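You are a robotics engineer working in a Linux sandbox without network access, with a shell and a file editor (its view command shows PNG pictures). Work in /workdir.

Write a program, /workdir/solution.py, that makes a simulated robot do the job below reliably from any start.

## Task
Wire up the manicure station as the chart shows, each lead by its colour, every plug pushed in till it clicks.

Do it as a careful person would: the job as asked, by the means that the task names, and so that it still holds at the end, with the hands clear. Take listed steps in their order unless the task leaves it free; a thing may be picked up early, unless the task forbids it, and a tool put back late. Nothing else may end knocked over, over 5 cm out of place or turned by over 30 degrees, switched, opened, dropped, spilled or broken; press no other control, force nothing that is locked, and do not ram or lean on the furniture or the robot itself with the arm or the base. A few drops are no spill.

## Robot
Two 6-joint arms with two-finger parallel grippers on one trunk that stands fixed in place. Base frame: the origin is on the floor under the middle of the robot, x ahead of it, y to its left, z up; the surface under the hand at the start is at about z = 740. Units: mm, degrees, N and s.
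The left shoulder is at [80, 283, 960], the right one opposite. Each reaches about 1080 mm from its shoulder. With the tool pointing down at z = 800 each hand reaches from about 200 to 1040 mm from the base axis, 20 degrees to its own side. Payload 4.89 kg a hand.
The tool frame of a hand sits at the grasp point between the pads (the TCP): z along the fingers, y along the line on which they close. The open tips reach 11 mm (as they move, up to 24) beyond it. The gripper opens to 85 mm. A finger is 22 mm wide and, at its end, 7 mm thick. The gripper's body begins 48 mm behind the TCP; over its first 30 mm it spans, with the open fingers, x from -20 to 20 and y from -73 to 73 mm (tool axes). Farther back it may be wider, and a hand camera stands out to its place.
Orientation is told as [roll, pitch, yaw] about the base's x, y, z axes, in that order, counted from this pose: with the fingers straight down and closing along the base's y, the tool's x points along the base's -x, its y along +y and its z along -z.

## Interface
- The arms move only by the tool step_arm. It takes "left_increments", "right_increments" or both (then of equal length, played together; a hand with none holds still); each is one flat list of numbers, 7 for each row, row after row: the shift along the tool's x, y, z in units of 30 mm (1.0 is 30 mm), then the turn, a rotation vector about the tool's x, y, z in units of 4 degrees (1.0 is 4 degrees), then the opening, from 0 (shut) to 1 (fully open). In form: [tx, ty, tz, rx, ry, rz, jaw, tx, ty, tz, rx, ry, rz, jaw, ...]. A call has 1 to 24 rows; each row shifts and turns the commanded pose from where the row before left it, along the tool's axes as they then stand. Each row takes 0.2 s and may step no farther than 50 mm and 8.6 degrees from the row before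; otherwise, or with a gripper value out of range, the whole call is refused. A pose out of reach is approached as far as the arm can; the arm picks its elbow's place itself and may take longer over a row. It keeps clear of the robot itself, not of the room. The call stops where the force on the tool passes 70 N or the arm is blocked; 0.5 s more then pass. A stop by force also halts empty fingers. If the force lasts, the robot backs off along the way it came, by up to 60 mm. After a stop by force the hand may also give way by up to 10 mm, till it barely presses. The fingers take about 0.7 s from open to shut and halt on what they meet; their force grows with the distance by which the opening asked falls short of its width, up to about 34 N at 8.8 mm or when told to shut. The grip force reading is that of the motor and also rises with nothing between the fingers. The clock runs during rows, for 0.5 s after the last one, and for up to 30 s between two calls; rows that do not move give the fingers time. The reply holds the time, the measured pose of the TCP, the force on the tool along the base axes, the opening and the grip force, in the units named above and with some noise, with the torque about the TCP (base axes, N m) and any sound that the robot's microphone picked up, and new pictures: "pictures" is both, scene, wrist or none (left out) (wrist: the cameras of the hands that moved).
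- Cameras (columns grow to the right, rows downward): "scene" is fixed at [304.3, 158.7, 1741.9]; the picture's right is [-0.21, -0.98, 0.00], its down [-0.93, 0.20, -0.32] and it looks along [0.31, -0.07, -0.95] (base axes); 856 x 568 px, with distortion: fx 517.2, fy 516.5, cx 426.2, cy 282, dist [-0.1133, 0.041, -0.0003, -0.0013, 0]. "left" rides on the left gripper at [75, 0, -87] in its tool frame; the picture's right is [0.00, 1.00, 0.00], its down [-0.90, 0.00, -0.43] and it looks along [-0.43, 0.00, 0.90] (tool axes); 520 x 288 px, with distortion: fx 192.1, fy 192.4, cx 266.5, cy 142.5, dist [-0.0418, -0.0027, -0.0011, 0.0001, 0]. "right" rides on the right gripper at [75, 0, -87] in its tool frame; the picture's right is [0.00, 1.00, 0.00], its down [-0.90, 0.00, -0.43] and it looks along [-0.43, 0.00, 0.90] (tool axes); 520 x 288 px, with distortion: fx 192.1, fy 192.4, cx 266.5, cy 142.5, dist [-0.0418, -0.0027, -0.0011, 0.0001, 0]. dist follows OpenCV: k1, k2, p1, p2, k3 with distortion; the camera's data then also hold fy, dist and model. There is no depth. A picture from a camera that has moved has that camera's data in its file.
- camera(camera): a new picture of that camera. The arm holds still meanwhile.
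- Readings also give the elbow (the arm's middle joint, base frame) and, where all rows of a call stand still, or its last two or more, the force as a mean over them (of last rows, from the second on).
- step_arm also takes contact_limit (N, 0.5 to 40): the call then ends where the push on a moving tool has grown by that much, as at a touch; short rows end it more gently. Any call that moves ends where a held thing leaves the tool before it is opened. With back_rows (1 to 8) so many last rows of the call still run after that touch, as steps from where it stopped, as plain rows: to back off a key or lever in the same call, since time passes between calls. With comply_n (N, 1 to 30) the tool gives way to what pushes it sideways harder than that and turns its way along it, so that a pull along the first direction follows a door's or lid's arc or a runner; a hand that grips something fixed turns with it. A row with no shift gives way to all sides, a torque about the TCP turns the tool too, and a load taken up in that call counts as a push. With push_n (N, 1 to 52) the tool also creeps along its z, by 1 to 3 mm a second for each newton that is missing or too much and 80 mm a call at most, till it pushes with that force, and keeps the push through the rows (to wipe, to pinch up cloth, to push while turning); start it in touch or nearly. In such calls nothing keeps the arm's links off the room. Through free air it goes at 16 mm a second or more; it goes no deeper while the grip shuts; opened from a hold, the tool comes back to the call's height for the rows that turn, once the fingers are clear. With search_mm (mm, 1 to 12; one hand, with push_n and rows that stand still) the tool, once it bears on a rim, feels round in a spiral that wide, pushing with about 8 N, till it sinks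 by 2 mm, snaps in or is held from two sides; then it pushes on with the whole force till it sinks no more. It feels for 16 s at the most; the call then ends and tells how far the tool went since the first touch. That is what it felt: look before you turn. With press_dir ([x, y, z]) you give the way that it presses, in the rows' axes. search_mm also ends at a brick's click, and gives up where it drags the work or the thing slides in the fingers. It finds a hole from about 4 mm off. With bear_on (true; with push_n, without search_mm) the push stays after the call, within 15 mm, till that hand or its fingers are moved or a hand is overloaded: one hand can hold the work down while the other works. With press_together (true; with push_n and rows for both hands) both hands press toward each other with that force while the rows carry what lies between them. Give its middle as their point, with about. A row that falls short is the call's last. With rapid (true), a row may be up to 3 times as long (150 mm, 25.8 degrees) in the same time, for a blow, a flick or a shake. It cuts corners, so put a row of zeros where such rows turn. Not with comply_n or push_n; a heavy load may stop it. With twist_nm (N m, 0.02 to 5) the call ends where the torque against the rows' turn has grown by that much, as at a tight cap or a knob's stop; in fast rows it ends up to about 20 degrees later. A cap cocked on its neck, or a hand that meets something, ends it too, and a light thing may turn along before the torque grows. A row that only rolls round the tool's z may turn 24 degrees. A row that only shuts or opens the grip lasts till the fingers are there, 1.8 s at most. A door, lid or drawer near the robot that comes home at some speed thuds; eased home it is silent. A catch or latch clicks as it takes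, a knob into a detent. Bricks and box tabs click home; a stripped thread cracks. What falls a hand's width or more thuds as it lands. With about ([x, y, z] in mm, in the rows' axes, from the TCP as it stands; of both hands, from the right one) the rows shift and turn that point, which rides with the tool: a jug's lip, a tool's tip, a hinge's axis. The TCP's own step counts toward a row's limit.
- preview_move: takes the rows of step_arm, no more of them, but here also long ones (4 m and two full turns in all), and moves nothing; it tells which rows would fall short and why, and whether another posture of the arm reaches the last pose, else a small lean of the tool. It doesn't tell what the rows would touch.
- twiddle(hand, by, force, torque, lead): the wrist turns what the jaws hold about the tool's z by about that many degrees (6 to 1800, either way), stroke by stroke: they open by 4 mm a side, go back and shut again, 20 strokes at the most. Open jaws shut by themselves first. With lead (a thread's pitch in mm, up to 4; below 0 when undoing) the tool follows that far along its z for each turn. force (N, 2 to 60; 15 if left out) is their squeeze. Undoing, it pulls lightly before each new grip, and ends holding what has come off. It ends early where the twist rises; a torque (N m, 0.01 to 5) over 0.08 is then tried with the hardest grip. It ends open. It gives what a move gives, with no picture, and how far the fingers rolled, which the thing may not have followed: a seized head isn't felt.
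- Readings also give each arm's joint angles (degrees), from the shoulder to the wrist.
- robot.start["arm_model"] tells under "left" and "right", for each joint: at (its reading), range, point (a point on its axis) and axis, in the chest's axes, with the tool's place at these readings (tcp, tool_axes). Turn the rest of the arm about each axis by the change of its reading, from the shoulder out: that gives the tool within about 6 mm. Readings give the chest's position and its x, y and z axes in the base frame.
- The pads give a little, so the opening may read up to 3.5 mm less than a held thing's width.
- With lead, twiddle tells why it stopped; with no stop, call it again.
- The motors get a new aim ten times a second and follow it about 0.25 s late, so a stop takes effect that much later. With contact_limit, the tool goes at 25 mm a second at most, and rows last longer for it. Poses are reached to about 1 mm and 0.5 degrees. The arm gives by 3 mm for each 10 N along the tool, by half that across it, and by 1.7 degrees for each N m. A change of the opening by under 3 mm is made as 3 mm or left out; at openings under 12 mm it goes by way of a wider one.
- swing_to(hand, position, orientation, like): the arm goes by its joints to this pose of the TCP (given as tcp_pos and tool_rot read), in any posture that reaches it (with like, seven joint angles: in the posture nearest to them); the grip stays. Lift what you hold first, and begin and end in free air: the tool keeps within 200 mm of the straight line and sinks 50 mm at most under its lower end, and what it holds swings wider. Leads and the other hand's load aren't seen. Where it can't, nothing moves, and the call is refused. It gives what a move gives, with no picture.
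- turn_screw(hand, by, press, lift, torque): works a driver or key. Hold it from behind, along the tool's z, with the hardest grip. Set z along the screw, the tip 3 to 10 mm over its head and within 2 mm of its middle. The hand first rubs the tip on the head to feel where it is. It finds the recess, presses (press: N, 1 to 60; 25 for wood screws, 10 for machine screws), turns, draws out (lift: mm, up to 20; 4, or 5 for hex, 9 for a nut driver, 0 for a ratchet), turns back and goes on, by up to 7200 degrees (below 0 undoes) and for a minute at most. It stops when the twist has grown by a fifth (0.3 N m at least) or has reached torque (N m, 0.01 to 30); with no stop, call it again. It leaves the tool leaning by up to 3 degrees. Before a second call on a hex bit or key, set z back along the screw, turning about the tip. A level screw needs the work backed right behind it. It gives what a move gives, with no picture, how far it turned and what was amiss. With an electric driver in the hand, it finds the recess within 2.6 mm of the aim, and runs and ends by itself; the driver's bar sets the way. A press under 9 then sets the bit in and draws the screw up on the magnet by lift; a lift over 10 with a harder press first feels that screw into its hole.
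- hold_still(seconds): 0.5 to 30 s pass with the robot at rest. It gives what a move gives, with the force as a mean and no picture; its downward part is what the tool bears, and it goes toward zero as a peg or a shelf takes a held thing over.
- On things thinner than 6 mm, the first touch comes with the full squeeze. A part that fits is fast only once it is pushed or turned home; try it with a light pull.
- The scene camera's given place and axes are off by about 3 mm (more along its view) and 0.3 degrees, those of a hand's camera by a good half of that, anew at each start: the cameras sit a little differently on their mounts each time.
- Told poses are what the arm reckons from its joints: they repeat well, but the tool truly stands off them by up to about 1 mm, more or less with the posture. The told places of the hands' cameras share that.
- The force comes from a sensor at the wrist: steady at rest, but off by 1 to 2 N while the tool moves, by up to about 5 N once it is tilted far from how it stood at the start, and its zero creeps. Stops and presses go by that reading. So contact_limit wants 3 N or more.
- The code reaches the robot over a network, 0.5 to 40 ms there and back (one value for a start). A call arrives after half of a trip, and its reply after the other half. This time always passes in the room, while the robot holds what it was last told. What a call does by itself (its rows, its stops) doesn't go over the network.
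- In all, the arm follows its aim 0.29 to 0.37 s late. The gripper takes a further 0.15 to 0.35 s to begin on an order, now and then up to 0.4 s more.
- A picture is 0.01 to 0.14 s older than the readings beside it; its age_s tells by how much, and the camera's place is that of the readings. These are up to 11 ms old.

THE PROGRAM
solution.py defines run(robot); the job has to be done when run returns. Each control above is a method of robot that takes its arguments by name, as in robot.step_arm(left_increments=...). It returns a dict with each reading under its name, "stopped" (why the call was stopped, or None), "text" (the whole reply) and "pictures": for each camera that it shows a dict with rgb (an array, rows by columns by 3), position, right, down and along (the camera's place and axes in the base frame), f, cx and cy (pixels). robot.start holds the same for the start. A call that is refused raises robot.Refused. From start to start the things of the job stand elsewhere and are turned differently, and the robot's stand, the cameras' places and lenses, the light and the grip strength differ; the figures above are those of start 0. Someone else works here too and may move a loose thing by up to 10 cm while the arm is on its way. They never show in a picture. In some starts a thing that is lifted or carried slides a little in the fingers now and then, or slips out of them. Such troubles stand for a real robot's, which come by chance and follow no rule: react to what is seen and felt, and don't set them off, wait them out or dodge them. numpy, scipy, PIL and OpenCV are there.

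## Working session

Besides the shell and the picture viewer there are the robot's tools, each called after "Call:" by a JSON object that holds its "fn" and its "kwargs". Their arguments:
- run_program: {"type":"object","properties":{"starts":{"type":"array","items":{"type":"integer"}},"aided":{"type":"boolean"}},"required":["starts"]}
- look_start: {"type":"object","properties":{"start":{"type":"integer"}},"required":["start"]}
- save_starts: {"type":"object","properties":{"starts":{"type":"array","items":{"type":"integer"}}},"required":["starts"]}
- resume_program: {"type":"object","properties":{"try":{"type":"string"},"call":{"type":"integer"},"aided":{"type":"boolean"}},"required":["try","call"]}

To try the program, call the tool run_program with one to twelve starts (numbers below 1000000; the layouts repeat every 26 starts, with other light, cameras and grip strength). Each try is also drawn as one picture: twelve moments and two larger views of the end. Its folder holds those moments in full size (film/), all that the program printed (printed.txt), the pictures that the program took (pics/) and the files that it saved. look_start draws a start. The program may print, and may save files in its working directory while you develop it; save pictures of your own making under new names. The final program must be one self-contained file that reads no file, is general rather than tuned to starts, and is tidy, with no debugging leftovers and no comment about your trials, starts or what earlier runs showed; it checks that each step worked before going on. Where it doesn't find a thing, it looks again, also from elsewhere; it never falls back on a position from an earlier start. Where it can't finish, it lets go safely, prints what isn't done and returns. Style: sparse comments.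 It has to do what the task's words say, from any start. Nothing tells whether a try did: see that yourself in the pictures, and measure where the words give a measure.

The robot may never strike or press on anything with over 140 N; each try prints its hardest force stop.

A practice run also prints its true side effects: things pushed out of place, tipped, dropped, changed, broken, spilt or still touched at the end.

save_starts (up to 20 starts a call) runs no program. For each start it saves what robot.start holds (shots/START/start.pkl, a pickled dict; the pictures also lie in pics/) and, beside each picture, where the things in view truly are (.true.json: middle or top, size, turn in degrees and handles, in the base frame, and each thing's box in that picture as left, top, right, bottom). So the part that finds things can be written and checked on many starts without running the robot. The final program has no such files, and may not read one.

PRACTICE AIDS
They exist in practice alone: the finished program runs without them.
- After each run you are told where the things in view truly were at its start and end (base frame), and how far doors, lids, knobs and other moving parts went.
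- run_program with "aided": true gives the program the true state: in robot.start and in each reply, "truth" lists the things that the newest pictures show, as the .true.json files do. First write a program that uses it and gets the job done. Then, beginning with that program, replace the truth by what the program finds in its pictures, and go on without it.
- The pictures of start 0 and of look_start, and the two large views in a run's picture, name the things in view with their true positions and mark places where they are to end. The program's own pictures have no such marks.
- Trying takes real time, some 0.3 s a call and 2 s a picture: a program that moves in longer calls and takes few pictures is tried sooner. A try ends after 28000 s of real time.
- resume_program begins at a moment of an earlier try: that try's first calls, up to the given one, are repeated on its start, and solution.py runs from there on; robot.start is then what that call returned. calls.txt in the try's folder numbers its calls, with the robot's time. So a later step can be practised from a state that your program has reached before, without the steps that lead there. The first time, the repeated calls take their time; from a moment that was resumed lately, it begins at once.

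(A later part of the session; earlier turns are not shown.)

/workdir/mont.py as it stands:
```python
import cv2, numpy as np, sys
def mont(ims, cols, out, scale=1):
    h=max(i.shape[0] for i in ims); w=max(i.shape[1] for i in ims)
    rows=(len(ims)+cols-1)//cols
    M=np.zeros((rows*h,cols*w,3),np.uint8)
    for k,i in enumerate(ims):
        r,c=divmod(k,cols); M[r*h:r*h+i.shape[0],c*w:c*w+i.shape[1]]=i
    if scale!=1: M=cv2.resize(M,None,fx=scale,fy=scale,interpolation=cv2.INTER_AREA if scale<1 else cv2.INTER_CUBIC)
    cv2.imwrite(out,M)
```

```bash
cd /workdir && cat src/f_grips.py src/z_debug.py dev.py
```

```text
TILT = 15.0
GRIP_BACK = 4.0
TIP_GAP = 1.2
SHUT_REACH = 24.0


def tool_for(yaw, tilt=TILT):
    return orientation(0, -tilt, yaw)


def tcp_for(body, yaw):
    """Where the TCP stands while the tips hold a level plug whose body's middle is here."""
    lean = np.radians(TILT)
    beyond = SHUT_REACH - (PLUG_HALF - TIP_GAP - PAD_HALF * np.sin(lean)) / np.cos(lean)
    return body - GRIP_BACK * heading(yaw) - beyond * tool_for(yaw)[:, 2]


def hand_fits(devices, tcp, tool, opening):
    """Whether fingers, body and camera of a hand in this pose keep clear of the devices."""
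    half = opening / 2
    parts = np.vstack([corners((-11, 11), np.outer((-1, 1), (half, half + 8)).ravel(), SHUT_REACH),
                       corners((-12, 12), (-half - 16, 0, half + 16), (12, -12)),
                       corners((-20, 20), (-half - 45, 0, half + 45), (-30, -60)),
                       corners((-45, 0, 45), (-45, 0, 45), (-80, -130, -180, -230)),
                       corners((55, 100), (-25, 0, 25), (-65, -110))])
    for name, pose in devices.items():
        kind = KINDS[name]
        ahead, aside, up = pose.local(tcp + parts @ tool.T).T
        inside = (ahead > -3) & (np.abs(aside) < kind.width / 2 + 3) & (up < kind.height + 3)
        if name == "ring light":
            inside |= (ahead > -5) & (np.abs(aside) < 70) & (up > 110) & (up < 255)
        if name == "polish shaker":
            inside |= (ahead > 20) & (np.abs(aside) < 30) & (up < 88)
        if (inside & (ahead < DEPTH + 3)).any():
            return False
    return True


@dataclass
class Grip:
    """A way to take a lead: "body" is fit for plugging in, "loose" and "cable" only for laying it elsewhere."""
    kind: str
    tcp: np.ndarray
    yaw: float
    tilt: float
    opening: float
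    cost: float

    @property
    def tool(self):
        return tool_for(self.yaw, self.tilt)


class Clutter:
    """What a picture shows round a plug besides the plug and its own cable's first stretch."""

    def __init__(self, view, colour, plug, front):
        self.view, self.plug = view, plug
        self.trace = trace_cable(view, colour, plug)
        self.others = view.other_leads(colour)
        own = np.zeros(self.others.shape, np.uint8)
        cv2.fillConvexPoly(own, cv2.convexHull(view.project(plug.at(BODY * 1.15)).round().astype(np.int32)), 1)
        line = view.project([plug.place] + [pose.place for pose in self.trace]).round().astype(np.int32)
        scale = view.focal[0] / np.linalg.norm(plug.place - view.position)
        cv2.polylines(own, [line], False, 1, max(1, round(7 * scale)))
        self.image = np.maximum(self.others, view.leads[colour] * ~ndimage.binary_dilation(own, iterations=2))
        self.image *= view.clear
        self.heights = (2, 8, 14, 22, 30) if plug.place[0] > front - 110 else (2, 8, 14)

    def worst(self, image, points):
        return float(np.sort(self.view.sample(image, points).ravel())[-4])

    def under_fingers(self, pose, back, ahead, inner, opening):
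        aside = np.arange(inner, opening / 2 + 9, 1.5)
        heights = TABLE - pose.place[2] + np.array(self.heights)
        return self.worst(self.image, pose.at(lattice(np.arange(back, ahead, 1.5), np.append(aside, -aside), heights)))

    def on_top(self, back, ahead):
        return self.worst(self.others, self.plug.at(lattice(np.arange(back, ahead), np.arange(-4, 5), PLUG_HALF - 1)))


def plan_grips(view, colour, plug, neighbours, devices, front):
    """The ways to take this plug, best first, and how far it has to be drawn back from under other leads."""
    clutter = Clutter(view, colour, plug, front)
    covered = clutter.on_top(-BODY_HALF - 4, BODY_HALF) > 0.35
    crossed = covered or clutter.on_top(BODY_HALF - 4, BODY_HALF + PINS[colour]) > 0.35
    beside = [plug.local(other.at(corners(np.arange(-22, 25, 2), (-6, 6), 0))) for other in neighbours]

    def blocked(middle, opening):
        return any(((np.abs(points[:, 0] - middle) < PAD_HALF + 2) & (np.abs(points[:, 1]) < opening / 2 + 10)).any()
                   for points in beside)

    grips = []
    for opening in (30, 21):
        crowding = clutter.under_fingers(plug, -GRIP_BACK - 13, -GRIP_BACK + 14, 4, opening)
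        cost = (30 - opening) / 20 + 20 * (crowding > 0.3) * (1 + crowding) + 30 * (covered or blocked(-GRIP_BACK, opening))
        grips.append(Grip("body", tcp_for(plug.place, plug.yaw), plug.yaw, TILT, opening, cost))
    upright = plug.yaw if abs(plug.yaw) < 95 else wrap(plug.yaw + 180)
    for middle in (0, -8, 8, -14, 14):
        cost = 4 + abs(middle) / 8 + clutter.under_fingers(plug, middle - 12, middle + 13, 4, 21)
        cost += 12 * (clutter.on_top(middle - 15, middle + 16) > 0.35) + 15 * blocked(middle, 21) + 3 * covered
        grips.append(Grip("loose", plug.at([middle, 0, SHUT_REACH - 1.8]), upright, 0, 21, cost))
    for i, pose in enumerate(clutter.trace[2:], 2):
        crowding = clutter.under_fingers(pose, -13, 14, 0, 15)
        cost = 6.5 + 0.2 * i + 12 * (crowding > 0.3) * (1 + crowding) + 30 * (pose.score < 0.3)
        yaw = pose.yaw if abs(pose.yaw) < 95 else wrap(pose.yaw + 180)
        grips.append(Grip("cable", np.array([*pose.place[:2], TABLE + SHUT_REACH + 0.6]), yaw, 0, 15, cost))
    grips = [grip for grip in grips if all(hand_fits(devices, grip.tcp + UP * z, grip.tool, grip.opening) for z in (0, 30, 60))]
    return sorted(grips, key=lambda grip: grip.cost), (PINS[colour] + 12 + 28 * covered) * crossed


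def free_spot(views, colour, plug, neighbours, front, anchor):
    """A bare place on the table for this plug, near it and within its cable's reach of the anchor."""
    cell = 4.0
    plane = lattice(np.arange(front - 290, front - 20, cell), plug.place[1] + np.arange(-220, 220, cell), CABLE_Z)[:, :, 0]
    taken = plan_map(views, [view.other_leads(colour) for view in views], plane) > 0.2
    own = plan_map(views, [view.leads[colour] for view in views], plane) > 0.2
    taken |= own & (np.linalg.norm(plane - plug.at([-30, 0, 0]), axis=-1) > 90)
    for other in neighbours:
        taken |= np.linalg.norm(plane - other.place, axis=-1) < 20
    room = ndimage.minimum_filter1d(ndimage.distance_transform_edt(~taken) * cell, 7, axis=0)
    cost = np.linalg.norm(plane - plug.place, axis=-1) + 12 * np.maximum(32 - room, 0)
    cost += 3 * np.maximum(np.linalg.norm(plane - anchor, axis=-1) - 230, 0)
    cost += 1000 * ((plane[..., 0] < front - 215) | (plane[..., 0] > front - (70 if abs(plug.yaw) < 95 else 130)))
    best = plane[np.unravel_index(cost.argmin(), cost.shape)]
    return np.array([*best[:2], PLUG_Z])
import pickle as _pk, time as _time, traceback as _tb
np.set_printoptions(precision=1, suppress=True)
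_LOG = open("log.txt", "w"); _N = [0, 0.0]; _T0 = _time.time()
Pose.__repr__ = lambda p: f"<{p.place[0]:.1f},{p.place[1]:.1f} {p.yaw:.1f} s{p.score:.2f}>"
def _note(self, *w):
    print(f"[{_N[0]} t{_N[1]:.0f}]", *w, file=_LOG, flush=True)
    if w[0] == "SETBACK": print(f"[{_N[0]}]", *w)
Station.note = _note
_view = Arm.view
def _v(self):
    v = _view(self); pic = self.picture
    if pic: _pk.dump(({k: x for k, x in pic.items()}, self.tcp, self.tool, self.opening, self.shift), open(f"v{_N[0]:03d}_{self.side}.pkl", "wb"))
    return v
Arm.view = _v
class _Robot:
    def __init__(s, r): s._r = r
    def __getattr__(s, k):
        f = getattr(s._r, k)
        if k in ("start", "Refused"): return f
        def g(**kw):
            _N[0] += 1; o = f(**kw); _N[1] = o.get("time", _N[1])
            if o.get("stopped"): _note(None, "stopped", o["stopped"][:110])
            if o.get("heard"): _note(None, "heard", o["heard"])
            if o.get("truth"): _pk.dump(o["truth"], open(f"t{_N[0]:03d}.pkl", "wb"))
            return o
        return g
_run = run
def run(robot):
    try: _run(_Robot(robot))
    except Exception: _tb.print_exc(); print(_tb.format_exc(), file=_LOG, flush=True)
    print("calls", _N[0], "sim", _N[1], "real", round(_time.time() - _T0))
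import sys,glob,json,pickle,re,os
import numpy as np, cv2
from mont import mont
def build(): return '\n\n'.join(open(f).read() for f in sorted(glob.glob('/workdir/src/[a-y]_*.py')))
exec(compile(build(),'built','exec'))
from camt import load
def run007(s,cal=True):
    d=f'/workdir/runs/007_start{s}'; fs=[f for f in sorted(glob.glob(d+'/pics/*.png')) if not os.path.basename(f).startswith('000')]
    ls=[l for l in open(d+'/printed.txt') if l.startswith(' t ')]; out={'left':[],'right':[]}
    for f,l in zip(fs,ls):
        p=np.array(re.search(r' p \[(.*?)\]',l)[1].split(),float); r=eval(re.search(r'rot (\[.*?\])',l)[1]); w=float(re.search(r' w (\S+)',l)[1])
        out['left' if 'left' in f else 'right'].append((load(f),p,orientation(*r),w))
    V={}
    for h in out:
        sh=camera_shift([View(*a) for a in out[h][:3]]) if cal else np.zeros(3)
        V[h]=[View(*a,sh) for a in out[h]]
    return V
S007=[1,2,4,5,6,7,8,9,10,11,12]
def bgr(a): return np.clip(a,0,255).astype(np.uint8)[:,:,::-1].copy()
def truth(s):
    T={}
    for k in (s%26,s%26+26):
        for c in ['scene','left','right']:
            f=f'/workdir/shots/{k}/pics/000_{c}.true.json'
            if os.path.exists(f):
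                for t in json.load(open(f))['things']: T[(t['name'],tuple(t['centre']))]=t
    return [t for t in T.values() if 'lead' not in t['name']]
def vload(f):
    return View(*pickle.load(open(f,'rb')))
def vshow(fs,cols=3,scale=1,out='/workdir/v/a.png',crop=None):
    ims=[]
    for f in fs:
        i=bgr(pickle.load(open(f,'rb'))[0]['rgb'])[::-1,::-1].copy()
        if crop: i=i[crop[0]:crop[1],crop[2]:crop[3]].copy()
        cv2.putText(i,re.sub(r'.*runs/|start|.pkl','',f),(3,i.shape[0]-6),0,.4,(255,255,255)); ims.append(i)
    mont(ims,cols,out,scale)
np.set_printoptions(precision=1, suppress=True)
Pose.__repr__ = lambda p: f"<{p.place[0]:.1f},{p.place[1]:.1f} {p.yaw:.1f} s{p.score:.2f}>"
```

```bash
cd /workdir && cat src/g_task.py
```

```text
End = namedtuple("End", "colour device label")
WIRING = [End("purple", "curing lamp", "POWER"), End("purple", "power hub", "LAMP"),
          End("yellow", "ring light", "POWER"), End("yellow", "power hub", "LIGHT"),
          End("green", "power hub", "SHAKER"), End("green", "polish shaker", "POWER"),
          End("red", "power hub", "DRILL"), End("red", "drill unit", "POWER"),
          End("blue", "drill unit", "PEDAL"), End("blue", "foot pedal", "SIGNAL")]
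STIFFNESS = 3.3
CARRY_Z = TABLE + 60
PLUG_WIDTH = (10.5, 14.5)


class Station:
    def __init__(self, robot):
        self.robot = robot
        self.left, self.right = self.arms = Arm(robot, "left"), Arm(robot, "right")
        self.devices = {}
        self.rail = None
        self.views = []
        self.loose = {}
        self.done = set()
        self.setbacks = Counter()

    def note(self, *words):
        pass

    def socket(self, end):
        aside = next(offset for offset, label in KINDS[end.device].sockets if label == end.label)
        return Pose(self.devices[end.device].at([0, aside, SOCKET_Z - TABLE]), self.devices[end.device].yaw)

    def look_with_both(self, x, left_y, right_y):
        for arm in self.arms:
            arm.jaw = 1.0
        goals = {arm: (np.array([x, y, 960.0]), tool_for(0, 10)) for arm, y in zip(self.arms, (left_y, right_y))}
        if drive(goals, rest=1, pictures="wrist"):
            raise Setback("the arms were stopped on the way to their lookout")
        return [arm.view() for arm in self.arms]

    def survey(self):
        shots = [(arm, arm.picture, arm.tcp, arm.tool, arm.opening)
                 for left_y, right_y in ((420, -60), (260, -220), (100, -380))
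                 for arm, _ in zip(self.arms, self.look_with_both(600, left_y, right_y))]
        for arm in self.arms:
            arm.shift = camera_shift([View(*shot) for owner, *shot in shots if owner is arm])
        self.views = [View(*shot, arm.shift) for arm, *shot in shots]
        for name, pose in find_devices(self.views).items():
            fitted = fit_front(self.views, KINDS[name], pose, reach=12)
            self.devices[name] = fitted if fitted.score > 0.4 else pose
            self.note("device", name, self.devices[name])
        backs = [pose.place[0] + KINDS[name].width / 2 * abs(heading(pose.yaw)[1]) * 0.5 for name, pose in self.devices.items()]
        self.rail = self.rail or max(back for back in backs if back < np.median(backs) + 45) - 1
        self.note("rail", self.rail)

    def take_over(self, arm, place, tool, jaw):
        """Bring one arm here while the other makes room."""
        other = self.right if arm is self.left else self.left
        arm.jaw = jaw
        parked = np.array([540.0, 470.0 * other.outward, 1000.0])
        if drive({arm: (place, tool), other: (parked, tool_for(0, 10))}):
            raise Setback("the arms were stopped on their way")

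    def inspect(self, arm, name, aside=0.0):
        """Look down on a front from a safe height and fit it anew."""
        pose = self.devices[name]
        view = arm.look(pose.at([-60, aside, 140]), tool_for(pose.yaw, 30))
        fitted = fit_front([view], KINDS[name], pose)
        self.note("inspect", name, fitted)
        if fitted.score < 0.55:
            raise Setback(f"the {name} is not where it was")
        self.devices[name] = fitted
        return view

    def is_backed(self, name):
        pose = self.devices[name]
        return pose.place[0] > self.rail + 40 or (abs(pose.yaw) < 1.6 and pose.place[0] > self.rail - 3)

    def back_against_rail(self, arm, name):
        """Push a device home with the shut fingers, so that it cannot give way to a plug."""
        middle = -32 if name == "curing lamp" else 0
        height = 47 if any(end.device == name for end in self.done) else 25
        tool = tool_for(0)
        nose = tool @ [-PAD_HALF, 0, SHUT_REACH]
        for attempt in range(3):
            if self.is_backed(name):
                return
            pose = self.devices[name]
            aside = middle or np.sign(pose.yaw) * KINDS[name].width / 4 * (attempt > 0)
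            start = pose.at([0, aside, height]) - nose
            settled = Pose(np.array([self.rail, pose.at([100, 0, 0])[1], TABLE]), 0.0)
            arm.travel(start + [-15, 0, 60], tool, jaw=0)
            arm.travel(start + [-6, 0, 0], rest=2)
            zero = arm.force
            arm.move(settled.at([3, aside, height]) - nose, step=4, contact_limit=35)
            while (zero - arm.force)[0] < 24 and arm.tcp[0] + nose[0] < self.rail + 15:
                arm.move(arm.aim + [3, 0, 0])
            self.note("pushed", name, arm.tcp + nose, arm.force - zero)
            settled.place[0] = arm.tcp[0] + nose[0]
            arm.move(arm.aim + [-22, 0, 3])
            self.devices[name] = settled
            self.inspect(arm, name, middle)
            if self.devices[name].place[0] > self.rail + 3:
                self.rail = self.devices[name].place[0]

    def square_devices(self):
        for name, pose in self.devices.items():
            if not self.is_backed(name):
                arm = self.left if pose.place[1] > 0 else self.right
                self.take_over(arm, pose.at([-90, 0, 180]), tool_for(pose.yaw, 30), 1.0)
                self.inspect(arm, name)
                self.back_against_rail(arm, name)
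                arm.travel(arm.aim + [-30, 0, 50])

    def plugs_in(self, views, colour, xs, ys):
        seated = [self.socket(end).at([-BODY_HALF, 0, 0]) for end in self.done if end.colour == colour]

        def is_seated(plug):
            return any(np.linalg.norm(view.project(plug.place) - view.project(place))
                       < 13 * view.focal[0] / np.linalg.norm(place - view.position) for view in views for place in seated)

        plugs = find_plugs(views, colour, (xs[0], min(xs[1], self.rail + 5)), ys)
        return [plug for plug in plugs if not is_seated(plug)][:2 - len(seated)]

    def neighbours(self, plug):
        return [other for plugs in self.loose.values() for other in plugs if np.linalg.norm(other.place - plug.place) > 10]

    def choose(self):
        """The next plug and its socket: one that lies free, and not far from where it belongs."""
        self.loose = {colour: sorted(self.plugs_in(self.views, colour, (self.rail - 360, self.rail + 5), (-640, 640)),
                                     key=lambda plug: -plug.place[1])
                      for colour in {end.colour for end in WIRING if end not in self.done}}
        jobs = []
        for colour, plugs in self.loose.items():
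            ends = [end for end in WIRING if end.colour == colour and end not in self.done]
            self.note("loose", colour, plugs)
            for i, plug in enumerate(plugs):
                view = max(self.views, key=lambda view: view.sample(view.clear, plug.at(BODY * 2)).mean()
                           - np.linalg.norm(plug.place - view.position) / 1000)
                grips, _ = plan_grips(view, colour, plug, self.neighbours(plug), self.devices, self.rail)
                for j, end in enumerate(ends):
                    cost = np.linalg.norm(plug.place - self.socket(end).place) + 60 * (len(plugs) == 2 and i != j)
                    cost += 150 * (not grips or grips[0].kind != "body") + 200 * self.setbacks[end] + 300 * len(ends)
                    jobs.append((cost, plug, end))
        if not jobs:
            raise Setback("no loose plug is in sight")
        return min(jobs, key=lambda job: job[0])[1:]

    def examine(self, arm, colour, plug):
        """Look at a plug from close by, following it if it has moved."""
        for _ in range(3):
            yaw = np.clip(plug.yaw, -60, 60)
            place = tcp_for(plug.place, yaw) + UP * 80 - heading(yaw) * 10
            while not hand_fits(self.devices, place, tool_for(yaw), 60):
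                place = place + [-10, 0, 0]
            view = arm.look(place, tool_for(yaw), jaw=0.7)
            near = self.plugs_in([view], colour, plug.place[0] + np.array([-130, 130]), plug.place[1] + np.array([-130, 130]))
            seen = min(near, key=lambda other: np.linalg.norm(other.place - plug.place), default=None)
            self.note("close", colour, seen)
            if seen is None:
                break
            self.loose[colour] = [other for other in self.loose[colour] if other is not plug] + [seen]
            if np.linalg.norm(seen.place - plug.place) < 15 and abs(np.clip(seen.yaw, -60, 60) - yaw) < 25:
                return view, seen
            plug = seen
        raise Setback(f"the {colour} plug is not where it was")

    def take(self, arm, grip):
        """Lower the fingers round a lead and shut them; returns how much higher than meant they stand."""
        arm.travel(grip.tcp + UP * 55, grip.tool, grip.opening / FULL_OPENING)
        arm.settle(grip.tcp + UP * 18)
        stopped = arm.move(arm.aim - UP * 18, step=3, contact_limit=5)
        raised = arm.tcp[2] - grip.tcp[2]
        self.note("down", grip.kind, arm.tcp - grip.tcp, arm.force)
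        if stopped and raised > 3:
            raise Setback("something lies under the fingers")
        arm.move(jaw=0)
        self.note("shut", arm.opening)
        if not arm.holds(*{"body": PLUG_WIDTH, "loose": (2, 19), "cable": (0.5, 9)}[grip.kind]):
            raise Setback("the fingers missed the lead")
        return raised

    def relay(self, arm, end, plug, grip, draw_back):
        """Lay a crowded plug on a bare spot, pointing at the devices."""
        seated = [self.socket(other).place for other in self.done if other.colour == end.colour]
        spot = free_spot(self.views, end.colour, plug, self.neighbours(plug), self.rail, (seated or [plug.place])[0])
        self.note("relay", spot, draw_back)
        self.take(arm, grip)
        arm.travel(arm.aim - heading(plug.yaw) * draw_back + UP * 2, step=10)
        arm.travel(arm.aim + UP * 30, step=15)
        place = spot + plug.local(grip.tcp)
        arm.travel(place + UP * 30, step=15)
        arm.travel(tool=tool_for(wrap(grip.yaw - plug.yaw), 0))
        arm.move(place + UP * 0.5, step=5, contact_limit=6)

    def carry(self, arm, end, plug, draw_back):
        socket, pin = self.socket(end), PINS[end.colour]
        body = plug.place - heading(plug.yaw) * draw_back
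        if draw_back:
            arm.travel(tcp_for(body + UP * 2, plug.yaw), step=10)
        lane = min(self.rail, socket.place[0]) - BODY_HALF - pin - (22 if abs(plug.yaw) < 50 else 110)
        body = np.array([min(body[0], lane), body[1], CARRY_Z])
        arm.travel(tcp_for(body, plug.yaw), step=15)
        if abs(plug.yaw) >= 50:
            arm.travel(tcp_for(body, 0), tool_for(0))
        above = socket.at([-BODY_HALF - pin - 22, 0, CARRY_Z - SOCKET_Z])
        arm.travel(tcp_for(above, socket.yaw), tool_for(socket.yaw), step=20)

    def line_up(self, arm, end, raised):
        """Check the socket and the plug's seat between the fingers; returns the TCP's place with the plug home."""
        socket = self.socket(end)
        body = socket.at([-BODY_HALF - PINS[end.colour] - 22, 0, -4])
        view = arm.look(tcp_for(body, socket.yaw), step=15)
        meant = Pose(arm.tcp - tcp_for(np.zeros(3), socket.yaw) - UP * raised, socket.yaw)
        seat, match = fit_held_plug(view, end.colour, meant)
        fitted = match_front([view], KINDS[end.device], self.devices[end.device], 6, 6)
        self.note("gap", end.device, fitted, arm.opening, "seat", seat, round(match, 2))
        if not arm.holds(*PLUG_WIDTH):
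            raise Setback(f"the {end.colour} plug slipped out")
        return tcp_for(self.socket(end).at([-BODY_HALF, 0, raised]), socket.yaw)

    def push_home(self, arm, end, home):
        axis, pin = heading(self.socket(end).yaw), PINS[end.colour]
        arm.settle(home - axis * (pin + 5))
        arm.move(rest=2)
        zero, arm.heard = arm.force, ""
        step = 9.0
        for _ in range(16):
            stopped = arm.move(arm.aim + axis * step, step=2.5)
            load = arm.force - zero
            push, depth = -load @ axis, (arm.tcp - home) @ axis
            self.note("push", frame(self.socket(end).yaw) @ (arm.tcp - home), frame(self.socket(end).yaw) @ load, arm.heard)
            if "snap" in arm.heard or stopped or push > 38 or depth > 12 or (push > 20 and depth < 4 - pin):
                break
            arm.move(arm.aim + (load + push * axis) * 0.15)
            step = np.clip(-(arm.aim - home) @ axis, 3, 9 if push < 10 else 4)
        if "snap" not in arm.heard:
            arm.move(arm.aim - axis * max(push - 6, 0) / STIFFNESS)
            reply = self.robot.step_arm(**{arm.side + "_increments": [0.0] * 6 + [0.0]}, push_n=38, search_mm=5,
                                        press_dir=[float(x) for x in axis @ arm.aim_tool])
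            arm.read(reply)
            arm.aim, arm.aim_tool = arm.tcp, arm.tool
            self.note("search", reply["text"], arm.tcp - home, arm.force - zero)
            push = -(arm.force - zero) @ axis
        arm.move(arm.aim - axis * max(push - 2, 0) / STIFFNESS)
        return "snap" in arm.heard

    def let_go(self, arm):
        arm.move(jaw=min(arm.opening + 11, 30) / FULL_OPENING)
        arm.move(arm.aim + UP * 30, step=15)
        arm.move(np.array([min(arm.aim[0], self.rail - 70), arm.aim[1], max(arm.aim[2], TABLE + 150)]), step=30)

    def connect(self, plug, end):
        socket = self.socket(end)
        arm = self.left if plug.place[1] + 2 * socket.place[1] > 120 else self.right
        aside = self.devices[end.device].local(socket.place)[1]
        self.take_over(arm, socket.at([-90, 0, 150]), tool_for(socket.yaw, 30), 1.0)
        self.inspect(arm, end.device, aside)
        self.back_against_rail(arm, end.device)
        view, plug = self.examine(arm, end.colour, plug)
        grips, draw_back = plan_grips(view, end.colour, plug, self.neighbours(plug), self.devices, self.rail)
        self.note("grips", [(grip.kind, round(grip.cost, 1)) for grip in grips[:4]], draw_back)
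        if not grips:
            raise Setback(f"there is no room to take the {end.colour} plug")
        try:
            if grips[0].kind != "body":
                return self.relay(arm, end, plug, grips[0], draw_back)
            raised = self.take(arm, grips[0])
            self.carry(arm, end, plug, draw_back)
            if self.push_home(arm, end, self.line_up(arm, end, raised)):
                return self.done.add(end)
            if not arm.move(arm.aim - heading(socket.yaw) * (PINS[end.colour] + 30), step=2, contact_limit=4):
                arm.move(np.array([*arm.aim[:2], PLUG_Z + 22]), step=5, contact_limit=6)
            raise Setback(f"the {end.colour} plug did not click into the {end.device}")
        finally:
            self.let_go(arm)

    def work(self):
        self.survey()
        self.square_devices()
        for _ in range(24):
            end = None
            try:
                self.views = self.look_with_both(self.rail - 180, self.devices["power hub"].place[1] + 170,
                                                 self.devices["power hub"].place[1] - 230)
                if len(self.done) == len(WIRING) or sum(self.setbacks.values()) > 5:
                    break
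                plug, end = self.choose()
                self.note("job", plug, *end)
                self.connect(plug, end)
            except Setback as setback:
                self.setbacks[end] += 1
                self.note("SETBACK", setback)


def run(robot):
    station = Station(robot)
    station.work()
    print("done", len(station.done))
```

```bash
cd /workdir && ls runs | tail -20; for s in 0; do cat runs/010_start$s/log.txt | cut -c1-330; done
```

```text
007_start11
007_start12
007_start2
007_start3
007_start4
007_start5
007_start6
007_start7
007_start8
007_start9
008_start0
008_start5
009_start0
009_start5
010_start0
010_start13
010_start14
010_start15
010_start3
010_start5
[3 t5] device curing lamp <752.1,385.2 -0.6 s0.77>
[3 t5] device ring light <750.9,244.6 -0.3 s0.78>
[3 t5] device power hub <734.6,81.3 4.2 s0.80>
[3 t5] device polish shaker <751.3,-65.3 -0.1 s0.69>
[3 t5] device drill unit <741.5,-186.4 -6.5 s0.75>
[3 t5] device foot pedal <743.3,-321.7 -8.1 s0.78>
[3 t5] rail 751.4957900163537
[5 t15] inspect power hub <734.8,81.8 4.0 s0.91>
[10 t22] pushed power hub [751.2  89.9 768.2] [-28.2   5.4   9.8]
[12 t25] inspect power hub <752.5,88.3 -0.1 s0.91>
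[15 t32] inspect drill unit <739.9,-186.3 -6.4 s0.94>
[20 t39] pushed drill unit [ 751.3 -200.3  765. ] [-30.5  -9.5   3.3]
[22 t41] inspect drill unit <750.4,-197.7 -0.1 s0.94>
[25 t45] inspect foot pedal <741.8,-321.8 -8.2 s0.85>
[29 t52] pushed foot pedal [ 749.9 -338.3  765.9] [-26.6  -5.    4.8]
[31 t54] inspect foot pedal <749.6,-332.8 -2.5 s0.86>
[36 t60] pushed foot pedal [ 751.4 -355.8  765.9] [-30.2  -3.5   6.1]
[38 t62] inspect foot pedal <750.8,-336.6 0.0 s0.87>
[40 t65] loose blue [<641.3,-168.9 -9.7 s0.91>, <628.5,-248.4 -9.4 s0.95>]
[40 t65] loose red [<675.6,43.7 -5.3 s0.91>, <668.1,-35.5 -5.6 s0.92>]
[40 t65] loose purple [<593.0,212.4 20.7 s0.88>, <620.2,137.4 20.0 s0.90>]
[40 t65] loose green [<579.4,37.2 -5.4 s0.91>, <575.0,-42.4 -6.5 s0.87>]
[40 t65] loose yellow [<564.9,361.3 13.4 s0.94>, <581.4,282.8 11.3 s0.93>]
[40 t65] job <675.6,43.7 -5.3 s0.91> red power hub DRILL
[42 t70] inspect power hub <750.5,87.2 -0.0 s0.88>
[43 t72] close red <673.7,44.5 -4.8 s0.92>
[43 t72] grips [('body', 0.0), ('body', 0.5), ('loose', 4.1), ('loose', 5.1)] 0.0
[48 t78] down body [ 0.6  0.5 -0.3] [-0.8  0.4  0.2]
[49 t79] shut 13.2
[52 t83] gap power hub <750.5,87.3 -0.0 s0.62> 13.2 seat [ 2.3 -1.4 -1.9] 0.98
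[56 t88] push [-8.1  1.2  0. ] [-7.1  1.6 -0.4] 
[58 t90] push [-5.8  1.2  0.3] [-16.5   1.    2.3] 
[60 t92] push [-4.9  1.4  0.5] [-22.   -1.2   1.9] 
[62 t94] heard snap
[62 t94] push [-0.9  1.4  0.3] [-17.6   0.5   1.6] snap
[67 t101] loose blue [<640.9,-168.7 -9.2 s0.88>, <628.4,-248.4 -9.5 s0.95>]
[67 t101] loose red [<668.3,-36.1 -3.0 s0.91>]
[67 t101] loose purple [<592.9,212.5 20.5 s0.87>, <620.1,137.4 19.8 s0.88>]
[67 t101] loose green [<579.2,38.4 -7.7 s0.92>, <574.9,-42.6 -6.9 s0.85>]
[67 t101] loose yellow [<564.7,361.6 13.3 s0.94>, <581.2,283.0 11.0 s0.93>]
[67 t101] job <668.3,-36.1 -3.0 s0.91> red drill unit POWER
[69 t105] inspect drill unit <750.6,-197.5 -0.2 s0.94>
[70 t107] close red <666.4,-35.5 -2.5 s0.91>
[70 t107] grips [('body', 0.0), ('body', 0.5), ('loose', 4.1), ('loose', 5.1)] 0.0
[75 t113] down body [ 0.7  0.5 -0.5] [-0.5 -0.3  0.1]
[76 t115] shut 12.8
[79 t120] gap drill unit <748.8,-197.5 -0.2 s0.65> 12.8 seat [ 1.3 -1.1 -1.4] 0.98
[83 t124] push [-7.4  0.3  0.1] [-4.5  1.5  0.9] 
[85 t127] push [-3.5  0.5  0.2] [-9.3  0.2  1.7] 
[87 t128] heard snap
[87 t128] push [-1.2  0.4  0.4] [-11.8  -0.1   2. ] snap
[92 t136] loose purple [<592.9,212.4 20.6 s0.87>, <620.1,137.5 20.0 s0.89>]
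[92 t136] loose green [<599.5,-50.7 55.1 s0.66>]
[92 t136] loose yellow [<564.6,361.4 13.4 s0.93>, <581.2,282.8 11.4 s0.93>]
[92 t136] loose blue [<641.0,-168.8 -9.7 s0.87>, <628.1,-248.3 -9.3 s0.95>]
[92 t136] job <641.0,-168.8 -9.7 s0.87> blue drill unit PEDAL
[94 t140] inspect drill unit <750.6,-197.5 0.2 s0.93>
[95 t142] close blue <639.5,-168.4 -8.5 s0.90>
[95 t142] grips [('body', 0.0), ('body', 0.5), ('loose', 4.1), ('loose', 5.1)] 0.0
[100 t148] down body [0.4 0.4 0.7] [-0.5  0.2  0.3]
[101 t149] shut 13.2
[104 t154] gap drill unit <748.8,-197.2 0.2 s0.41> 13.2 seat [ 1.4 -0.9 -5.5] 0.98
[109 t159] push [-25.8   0.8  -0.5] [ 0.1 -0.9 -0.6] 
[111 t162] push [-18.    0.6  -0.2] [-3.2 -0.8 -1.1] 
[113 t164] push [-10.7   0.5  -0.4] [-8.8 -0.6  1.7] 
[115 t166] heard snap
[115 t166] push [-2.5  0.6 -0.4] [-8.2 -0.5  1.1] snap
[120 t173] loose purple [<593.0,212.3 20.2 s0.88>, <620.2,137.3 20.2 s0.90>]
[120 t173] loose green [<599.9,-51.1 54.2 s0.66>]
[120 t173] loose yellow [<564.7,361.4 13.4 s0.93>, <581.3,282.7 11.1 s0.93>]
[120 t173] loose blue [<651.2,-271.7 -13.0 s0.93>]
[120 t173] job <651.2,-271.7 -13.0 s0.93> blue foot pedal SIGNAL
[122 t177] inspect foot pedal <750.8,-336.4 0.1 s0.88>
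[124 t180] close blue <649.9,-270.2 -12.3 s0.87>
[124 t180] grips [('body', 0.0), ('body', 0.5), ('loose', 4.2), ('loose', 5.2)] 0.0
[127 t184] down body [-0.5  0.2  0.1] [-0.4  0.1  0.2]
[128 t186] shut 12.8
[131 t190] gap foot pedal <750.2,-336.8 0.1 s0.66> 12.8 seat [ 1.8 -0.2 -3.1] 0.98
[134 t194] push [-25.8   0.   -0.5] [-0.8  0.5 -0.2] 
[136 t196] push [-17.6   0.5  -0.2] [-3.8 -0.4  0.5] 
[138 t199] push [-10.9   0.4  -0.1] [-11.7  -0.1   1.3] 
[140 t201] push [-7.2  0.4  0. ] [-12.   -0.6   2. ] 
[142 t203] heard snap
[142 t203] push [-2.6  0.2  0.2] [-12.1   0.6  -0.1] snap
[147 t210] loose purple [<593.0,212.5 20.5 s0.88>, <620.1,137.5 20.1 s0.89>]
[147 t210] loose green [<599.8,-50.6 54.4 s0.66>]
[147 t210] loose yellow [<564.8,361.7 13.4 s0.94>, <581.6,283.1 11.1 s0.93>]
[147 t210] job <620.1,137.5 20.1 s0.89> purple power hub LAMP
[149 t215] inspect power hub <752.1,88.0 -0.2 s0.90>
[151 t218] close purple <619.3,138.2 19.5 s0.91>
[151 t218] grips [('body', 0.0), ('body', 0.5), ('loose', 4.1), ('loose', 5.1)] 0.0
[155 t223] down body [-0.3 -0.6 -0.1] [1.1 0.5 0.8]
[156 t225] shut 13.2
[159 t229] gap power hub <752.6,88.5 -0.2 s0.63> 12.8 seat [ 3.9 -1.8 -0.1] 0.99
[164 t235] push [-8.6  0.3  0.4] [-11.2   1.    1. ] 
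[166 t237] push [-7.3  0.1  0.3] [-18.2   1.6   3.4] 
[168 t239] push [-6.4  0.4  0.5] [-23.5   0.6   4.6] 
[170 t256] search time: 256.4
left_tcp_pos: [722.4, 144.4, 791.0]
left_tool_rot: [-0.7, -13.8, -0.2]
left_wrist_force: [-10.4, 0.3, -4.9]
left_mean force: [-7.54, 0.76, -0.98]
left_wrist_torque: [-0.03, 0.51, -0.04]
left_grip_width: 12.8
left_gripper_force: 33.7
left_joint angles: [12.6, 40.8, 0.0, 94.7, 149.1, 92.3, 12.0]
left_elbow: [329.1, 353.1, 1282.0]
right_tcp_pos: [540.6, -470.1, 1000.0]
right_tool_rot: [0.0, -10.2, 0.1]
right_wrist_force: [-0.2, 0.3, -1.0]
right_mean force: [-0.12, 0.43, -0.96]
right_wrist_torque: [-0.06, -0.03, 0.01]
right_grip_width: 85.2
right_gripper_force: 0.0
right_joint angles: [-24.2, -4.8, 0.0, 119.2, 123.6, 85.8, -23.9]
right_elbow: [30.0, -398.9, 1383.0]
left joints allow a turn about the tool's z of: [180.0, -160.0]
the left tool went since the first touch: [0.3, -4.2, 0.4]
chest position: [-0.0, 0.2, 960.1]
chest axes: [[1.0, 0.0, 0.0001], [0.0, 1.0, 0.0], [-0.0001, 0.0, 1.0]] [-6.4 -3.7  0.4] [-11.1  -0.2  -4.8]
[172 t258] stopped stopped in row 3 (left hand): the force on the tool changed by as much as was asked; the commanded pose now li
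[175 t264] SETBACK the purple plug did not click into the power hub
[176 t266] loose purple [<598.2,221.8 49.0 s0.87>]
[176 t266] loose green [<599.6,-50.9 54.1 s0.66>]
[176 t266] loose yellow [<564.8,361.4 12.8 s0.94>, <581.3,282.9 11.4 s0.92>]
[176 t266] job <598.2,221.8 49.0 s0.87> purple curing lamp POWER
[179 t272] inspect curing lamp <751.7,385.5 -0.7 s0.93>
[180 t275] close purple <597.6,222.7 48.3 s0.90>
[180 t275] grips [('body', 0.0), ('body', 0.5), ('loose', 4.1), ('loose', 5.1)] 0.0
[184 t280] down body [-0.1  0.3 -0.1] [ 0.4 -0.8  0.3]
[185 t282] shut 12.8
[188 t287] gap curing lamp <750.8,385.5 -0.7 s0.63> 12.8 seat [ 2.2 -1.3 -2.7] 0.99
[193 t293] push [-7.3  0.   0.2] [-6.  -0.5  1.6] 
[195 t295] heard snap
[195 t295] push [-2.6 -0.   0.2] [-9.6  0.4  1.4] snap
[200 t302] loose purple []
[200 t302] loose green [<599.4,-50.5 55.5 s0.65>]
[200 t302] loose yellow [<564.9,361.3 12.7 s0.95>, <580.8,282.8 11.3 s0.76>]
[200 t302] job <564.9,361.3 12.7 s0.95> yellow ring light POWER
[202 t307] inspect ring light <751.6,245.2 -0.3 s0.89>
[203 t309] close yellow <563.7,361.8 13.0 s0.93>
[203 t309] grips [('body', 0.0), ('body', 0.5), ('loose', 4.0), ('loose', 5.0)] 0.0
[207 t314] down body [ 0.   0.1 -0.6] [0.6 0.8 0.1]
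[208 t316] shut 12.8
[211 t321] gap ring light <750.6,240.8 -0.3 s0.56> 12.8 seat [ 3.7 -2.3 -0.4] 0.98
[215 t326] push [-8.  -0.3  0.1] [-5.6 -0.5  2. ] 
[217 t328] heard snap
[217 t328] push [-2.4 -0.5 -0.1] [-7.5  0.8  1.5] snap
[222 t335] loose purple []
[222 t335] loose green [<599.5,-50.7 55.0 s0.66>]
[222 t335] loose yellow [<582.5,280.9 12.5 s0.73>]
[222 t335] job <582.5,280.9 12.5 s0.73> yellow power hub LIGHT
[224 t341] inspect power hub <752.2,84.3 -0.3 s0.90>
[225 t343] close yellow <582.1,281.6 15.0 s0.78>
[225 t343] grips [('cable', 6.9), ('cable', 7.1), ('cable', 7.3), ('cable', 7.5)] 50.0
[225 t343] relay [549.5 297.6 746.5] 50.0
[229 t348] down cable [-0.3 -0.3  0.2] [-0.1 -0.8  0. ]
[230 t350] shut 3.2
[239 t364] loose purple []
[239 t364] loose green [<599.1,-50.4 55.5 s0.65>]
[239 t364] loose yellow [<553.0,267.5 -35.4 s0.94>]
[239 t364] job <553.0,267.5 -35.4 s0.94> yellow power hub LIGHT
[241 t371] inspect power hub <752.0,84.3 -0.3 s0.90>
[242 t373] close yellow <552.6,267.6 -35.0 s0.89>
[242 t373] grips [('body', 0.0), ('body', 0.5), ('loose', 4.6), ('loose', 5.1)] 22.0
[245 t378] down body [-0.6  0.4  0.4] [0.4 0.4 0.2]
[246 t379] shut 12.8
[250 t386] gap power hub <750.8,87.5 -0.3 s0.41> 12.8 seat [ 3.9 -2.2 -0.5] 0.98
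[254 t391] push [-8.6 -0.4  0.1] [-10.5  -0.1   0.9] 
[256 t393] push [-7.5 -0.5  0.2] [-17.9   0.4   3. ] 
[258 t395] heard snap
[258 t395] push [-4.1 -0.6  0.3] [-16.8   1.    2.2] snap
[263 t402] loose purple [<759.3,132.3 4.0 s0.47>]
[263 t402] loose green [<599.7,-50.4 55.5 s0.65>]
[263 t402] job <759.3,132.3 4.0 s0.47> purple power hub LAMP
[265 t408] inspect power hub <753.1,83.6 -0.2 s0.87>
[266 t409] close purple <751.0,147.2 -2.4 s0.81>
[267 t410] close purple <750.7,143.4 2.2 s0.80>
[267 t410] grips [('cable', 7.5), ('cable', 7.7), ('cable', 7.9), ('cable', 8.1)] 0.0
[267 t410] relay [681.5 143.4 746.5] 0.0
[272 t417] down cable [0.2 0.3 0.2] [ 0.3 -0.8 -0.3]
[273 t418] shut 2.0
[282 t432] loose purple [<659.9,130.3 -36.1 s0.90>]
[282 t432] loose green [<599.4,-50.9 53.6 s0.66>]
[282 t432] job <659.9,130.3 -36.1 s0.90> purple power hub LAMP
[284 t437] inspect power hub <752.2,84.1 -0.0 s0.88>
[285 t439] close purple <659.8,131.1 -35.7 s0.91>
[285 t439] grips [('body', 0.5), ('loose', 4.1), ('loose', 5.1), ('loose', 5.8)] 0.0
[290 t445] down body [-0.3 -0.3 -0.6] [ 0.4 -0.3  0.2]
[291 t446] shut 12.8
[294 t451] gap power hub <752.9,83.1 -0.0 s0.63> 13.2 seat [ 2.3 -1.2 -2.3] 0.99
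[298 t456] push [-8.4 -0.1  1.1] [-9.9 -0.   2.9] 
[300 t458] push [-5.9 -0.6  1.3] [-20.5   0.3   3.8] 
[302 t460] heard snap
[302 t460] push [-2.  -0.4  1.2] [-18.3   0.9   3.2] snap
[307 t467] loose green [<599.1,-50.4 55.2 s0.66>]
[307 t467] job <599.1,-50.4 55.2 s0.66> green polish shaker POWER
[309 t471] inspect polish shaker <749.7,-65.5 -0.1 s0.93>
[310 t474] close green <597.8,-54.1 -84.3 s0.55>
[311 t478] close green <598.9,-50.3 49.2 s0.62>
[312 t482] close green <597.9,-53.7 -84.0 s0.56>
[312 t482] SETBACK the green plug is not where it was
[313 t485] loose green [<599.6,-50.8 53.9 s0.66>]
[313 t485] job <599.6,-50.8 53.9 s0.66> green power hub SHAKER
[315 t488] inspect power hub <751.4,83.1 -0.2 s0.83>
[316 t491] close green <598.2,-54.2 -85.2 s0.56>
[317 t495] close green <599.2,-50.3 48.2 s0.62>
[318 t499] close green <598.2,-54.2 -87.2 s0.56>
[318 t499] SETBACK the green plug is not where it was
[319 t502] loose green [<599.4,-50.3 55.2 s0.66>]
[319 t502] job <599.4,-50.3 55.2 s0.66> green polish shaker POWER
[321 t505] inspect polish shaker <749.1,-65.1 -0.1 s0.93>
[322 t508] close green <598.1,-54.2 -85.4 s0.55>
[323 t512] close green <599.0,-50.4 48.6 s0.62>
[324 t516] close green <598.1,-53.9 -85.8 s0.57>
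[324 t516] SETBACK the green plug is not where it was
[325 t519] loose green [<599.6,-50.7 54.9 s0.66>]
[325 t519] job <599.6,-50.7 54.9 s0.66> green power hub SHAKER
[327 t524] inspect power hub <751.0,83.2 -0.6 s0.85>
[328 t527] close green <598.3,-53.6 -84.3 s0.56>
[329 t531] close green <599.2,-49.9 49.0 s0.61>
[330 t535] close green <597.9,-54.0 -86.3 s0.56>
[330 t535] SETBACK the green plug is not where it was
[331 t539] loose green [<599.5,-50.5 54.2 s0.66>]
[331 t539] job <599.5,-50.5 54.2 s0.66> green polish shaker POWER
[333 t543] inspect polish shaker <749.5,-65.4 0.1 s0.94>
[334 t546] close green <598.1,-53.8 -86.6 s0.56>
[335 t550] close green <599.1,-50.5 49.3 s0.61>
[336 t554] close green <598.0,-53.6 -87.2 s0.56>
[336 t554] SETBACK the green plug is not where it was
```

```bash
cd /workdir && for s in 14; do grep -v "^left\|^right\|^chest\| loose " runs/010_start$s/log.txt | cut -c1-200 | sed -n 20,140p; done; cat runs/010_start0/printed.txt | tail -5; ls runs/010_start0 | head -20
```

```text
[51 t78] pushed foot pedal [ 852.  -300.   766.5] [-29.2  -6.8   6.5]
[53 t81] inspect foot pedal <850.6,-279.3 -0.0 s0.87>
[55 t84] job <797.4,185.2 -0.9 s0.94> purple power hub LAMP
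[57 t89] inspect power hub <850.2,139.5 0.0 s0.89>
[58 t91] close purple <797.7,184.9 -0.8 s0.90>
[58 t91] grips [('body', 0.0), ('body', 0.5), ('loose', 4.1), ('loose', 5.1)] 0.0
[63 t97] down body [ 0.4 -0.2 -0. ] [-0.9  0.8  0. ]
[64 t99] shut 12.8
[67 t102] gap power hub <850.1,139.6 0.0 s0.63> 12.8 seat [0.4 0.1 0.1] 0.98
[72 t108] push [-8.4  0.3  0.2] [-9.8  1.   1.8] 
[74 t110] push [-5.7 -0.2  0.3] [-16.6   0.2   3.1] 
[76 t112] push [-4.2  0.2  0.4] [-22.8   0.6   4.8] 
[78 t114] heard snap
[78 t114] push [-0.5  0.4  0.5] [-18.8  -0.1   0.7] snap
[83 t121] job <730.3,136.7 19.1 s0.92> red power hub DRILL
[85 t127] inspect power hub <851.5,139.4 -0.7 s0.89>
[86 t129] close red <730.3,135.8 19.2 s0.91>
[86 t129] grips [('body', 0.0), ('body', 0.5), ('loose', 4.1), ('loose', 5.1)] 0.0
[89 t134] down body [-0.2 -0.4  0.1] [0.  0.4 0.1]
[90 t135] shut 12.8
[93 t140] gap power hub <851.2,139.7 -0.7 s0.63> 12.8 seat [-0.9  1.6 -4.7] 0.92
[97 t144] push [-8.6  0.6  0.3] [-7.   1.2  0.5] 
[99 t146] push [-4.4 -0.1  0.3] [-12.9   1.3   2.6] 
[101 t148] heard snap
[101 t148] push [-2.3 -0.1  0.3] [-14.6   1.3   2.6] snap
[106 t156] job <777.6,65.5 28.0 s0.80> red drill unit POWER
[108 t161] inspect drill unit <851.0,-137.8 0.1 s0.93>
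[109 t163] close red <778.1,64.4 28.6 s0.65>
[109 t163] grips [('loose', 5.0), ('loose', 6.0), ('loose', 6.0), ('loose', 6.7)] 0.0
[109 t163] relay [778.8  52.4 746.5] 0.0
[114 t170] shut 13.2
[123 t182] job <782.1,50.8 15.7 s0.83> red drill unit POWER
[125 t186] inspect drill unit <851.2,-137.6 0.1 s0.93>
[126 t188] close red <782.6,50.4 15.8 s0.75>
[126 t188] grips [('body', 0.5), ('loose', 4.1), ('loose', 5.1), ('loose', 5.2)] 0.0
[131 t195] down body [-0.2  0.  -0.2] [0.5 0.  0.4]
[132 t196] shut 12.8
[135 t202] gap drill unit <851.0,-137.9 0.1 s0.60> 12.8 seat [ 1.7  0.4 -3.5] 0.96
[140 t207] push [-8.9  0.1  0.4] [-8.3 -0.5  1.2] 
[142 t210] push [-6.2  0.1  0.6] [-21.1  -3.5   3.6] 
[144 t227] search time: 226.9
the right tool went since the first touch: [1.2, -12.7, 5.5]
[146 t229] stopped stopped in row 4 (right hand): the force on the tool changed by as much as was asked; the commanded pose now l
[149 t233] SETBACK the red plug did not click into the drill unit
[150 t235] job <718.1,-147.0 -38.6 s0.92> blue drill unit PEDAL
[153 t241] inspect drill unit <848.9,-151.2 0.5 s0.90>
[154 t243] close blue <719.1,-146.5 -37.8 s0.90>
[154 t243] grips [('body', 0.0), ('body', 0.5), ('loose', 4.1), ('loose', 5.1)] 0.0
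[157 t248] down body [ 0.4  0.1 -0.4] [1.  0.4 0.5]
[158 t249] shut 12.8
[161 t254] gap drill unit <849.8,-151.1 0.5 s0.40> 12.8 seat [ 0.8 -0.3 -5.5] 0.95
[164 t258] push [-25.6  -0.3   0.1] [-0.4  0.  -0.3] 
[166 t260] push [-18.1  -0.1   0.5] [-6.5 -1.1  0.8] 
[168 t262] push [-11.1  -0.1   0.7] [-12.   -0.3   1.8] 
[170 t264] push [-7.4  0.4  0.5] [-13.3   0.5   3.1] 
[172 t266] push [-3.4  0.6  0.6] [-13.6   1.5   1.8] 
[174 t268] heard snap
[174 t268] push [-0.8  1.1  0.7] [-13.4   1.1   1. ] snap
[179 t275] job <672.2,-235.4 -61.6 s0.92> blue foot pedal SIGNAL
[181 t280] inspect foot pedal <851.6,-279.4 -0.1 s0.84>
[182 t282] close blue <673.0,-233.8 -61.1 s0.89>
[182 t282] grips [('body', 0.0), ('body', 0.5), ('loose', 4.1), ('loose', 5.1)] 0.0
[185 t287] down body [0.5 0.2 0.9] [-0.2 -0.4 -0.2]
[186 t288] shut 12.8
[190 t296] gap foot pedal <852.1,-279.6 -0.1 s0.64> 12.8 seat [ 1.9  1.3 -6.8] 0.94
[193 t300] push [-25.5  -0.3   0.1] [0.1 0.  0.1] 
[195 t302] push [-17.7  -0.1   0. ] [-3.  -0.   0.8] 
[197 t304] push [-10.7  -0.1   0.3] [-11.7  -0.9   1.8] 
[199 t306] push [-7.   0.1  0.3] [-11.6   0.4   2.8] 
[201 t308] heard snap
[201 t308] push [-3.4 -0.3  0.3] [-12.9  -0.3   0.8] snap
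[206 t315] job <793.4,101.8 -5.6 s0.94> purple curing lamp POWER
[208 t320] inspect curing lamp <850.7,441.7 -0.1 s0.94>
[210 t324] close purple <793.9,101.5 -5.3 s0.91>
[210 t324] grips [('body', 0.5), ('loose', 4.2), ('loose', 5.1), ('loose', 5.6)] 0.0
[213 t328] down body [ 0.5 -0.   0.5] [-0.5  1.   0.1]
[214 t330] shut 12.8
[217 t336] gap curing lamp <849.9,441.6 -0.1 s0.63> 12.8 seat [-0.1  0.1 -3. ] 0.97
[220 t340] push [-7.4  0.4 -0.2] [-6.1  0.4 -0.5] 
[222 t342] push [-4.2  1.   0. ] [-13.9   1.6   2.6] 
[224 t344] heard snap
[224 t344] push [-1.   1.1 -0.1] [-14.7   2.8   1.1] snap
[229 t352] job <764.6,-25.3 -27.3 s0.93> green polish shaker POWER
[231 t356] inspect polish shaker <850.8,-20.9 0.3 s0.90>
[232 t357] close green <765.6,-24.8 -27.2 s0.90>
[232 t357] grips [('body', 0.0), ('body', 0.5), ('loose', 4.1), ('loose', 5.1)] 0.0
[236 t363] down body [-0.1  0.2 -0.3] [ 0.7 -0.4  0.7]
[237 t364] shut 12.8
[240 t369] gap polish shaker <852.1,-20.3 0.3 s0.49> 12.8 seat [1.  0.9 1.9] 0.93
[244 t374] push [-7.3  0.5  0.1] [-5.1 -0.4  2.7] 
[246 t376] heard snap
[246 t376] push [-2.3  0.5  0.5] [-10.8  -0.4   3. ] snap
[251 t382] job <725.4,-94.0 -30.1 s0.72> green power hub SHAKER
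[253 t388] inspect power hub <851.5,139.1 0.1 s0.87>
[254 t390] close green <725.2,-95.2 -27.8 s0.88>
[254 t390] grips [('cable', 8.1), ('cable', 8.3), ('cable', 8.5), ('cable', 8.7)] 50.0
[254 t390] relay [ 710.8 -123.2  746.5] 50.0
[258 t396] down cable [-0.1 -0.3  0.2] [-0.1  1.  -0.5]
[259 t397] shut 3.1
[268 t412] job <710.4,-138.1 -36.9 s0.92> green power hub SHAKER
[271 t417] inspect power hub <851.7,139.7 1.0 s0.83>
[272 t420] close green <711.2,-137.6 -35.9 s0.92>
[272 t420] grips [('body', 0.0), ('body', 0.5), ('loose', 4.1), ('loose', 5.1)] 0.0
[277 t426] down body [ 0.2 -0.4  0.1] [0.6 0.1 0.1]
[278 t428] shut 12.8
[281 t434] gap power hub <852.4,141.1 1.0 s0.53> 13.2 seat [ 3.8 -1.7  1.9] 0.96
[286 t440] push [-8.7  0.4  0.2] [-7.7 -1.2  0.6] 
[288 t442] heard snap
[288 t442] push [-4.2  0.4  0.5] [-13.5  -2.9   1.5] snap
[293 t449] job <724.7,357.4 14.5 s0.92> yellow ring light POWER
[295 t454] inspect ring light <850.2,294.7 -0.0 s0.88>
[297 t456] close yellow <725.5,356.9 14.1 s0.91>
[297 t456] grips [('body', 0.0), ('body', 0.5), ('loose', 4.0), ('loose', 5.0)] 0.0
[301 t462] down body [ 0.1 -0.2 -0.1] [-0.7  1.  -0.3]
[302 t463] shut 12.8
[305 t468] gap ring light <850.0,295.0 -0.0 s0.54> 12.8 seat [ 2.3 -0.6  0.9] 0.97
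[308 t472] push [-7.4 -0.   0.2] [-6.5  1.4  4.1] 
[310 t474] heard snap
[310 t474] push [-2.   0.1  0.5] [-7.3  0.1  2.2] snap
[315 t481] job <708.8,434.5 44.0 s0.94> yellow power hub LIGHT
[318 t487] inspect power hub <851.2,139.1 -0.3 s0.87>
[324] SETBACK the green plug is not where it was
[330] SETBACK the green plug is not where it was
[336] SETBACK the green plug is not where it was
done 8
calls 337 sim 557.1 real 630
calls.txt
film
film.png
log.txt
pics
printed.txt
solution.py
t001.pkl
t002.pkl
t003.pkl
t004.pkl
t005.pkl
t006.pkl
t007.pkl
t008.pkl
t009.pkl
t010.pkl
t011.pkl
t012.pkl
t013.pkl
```

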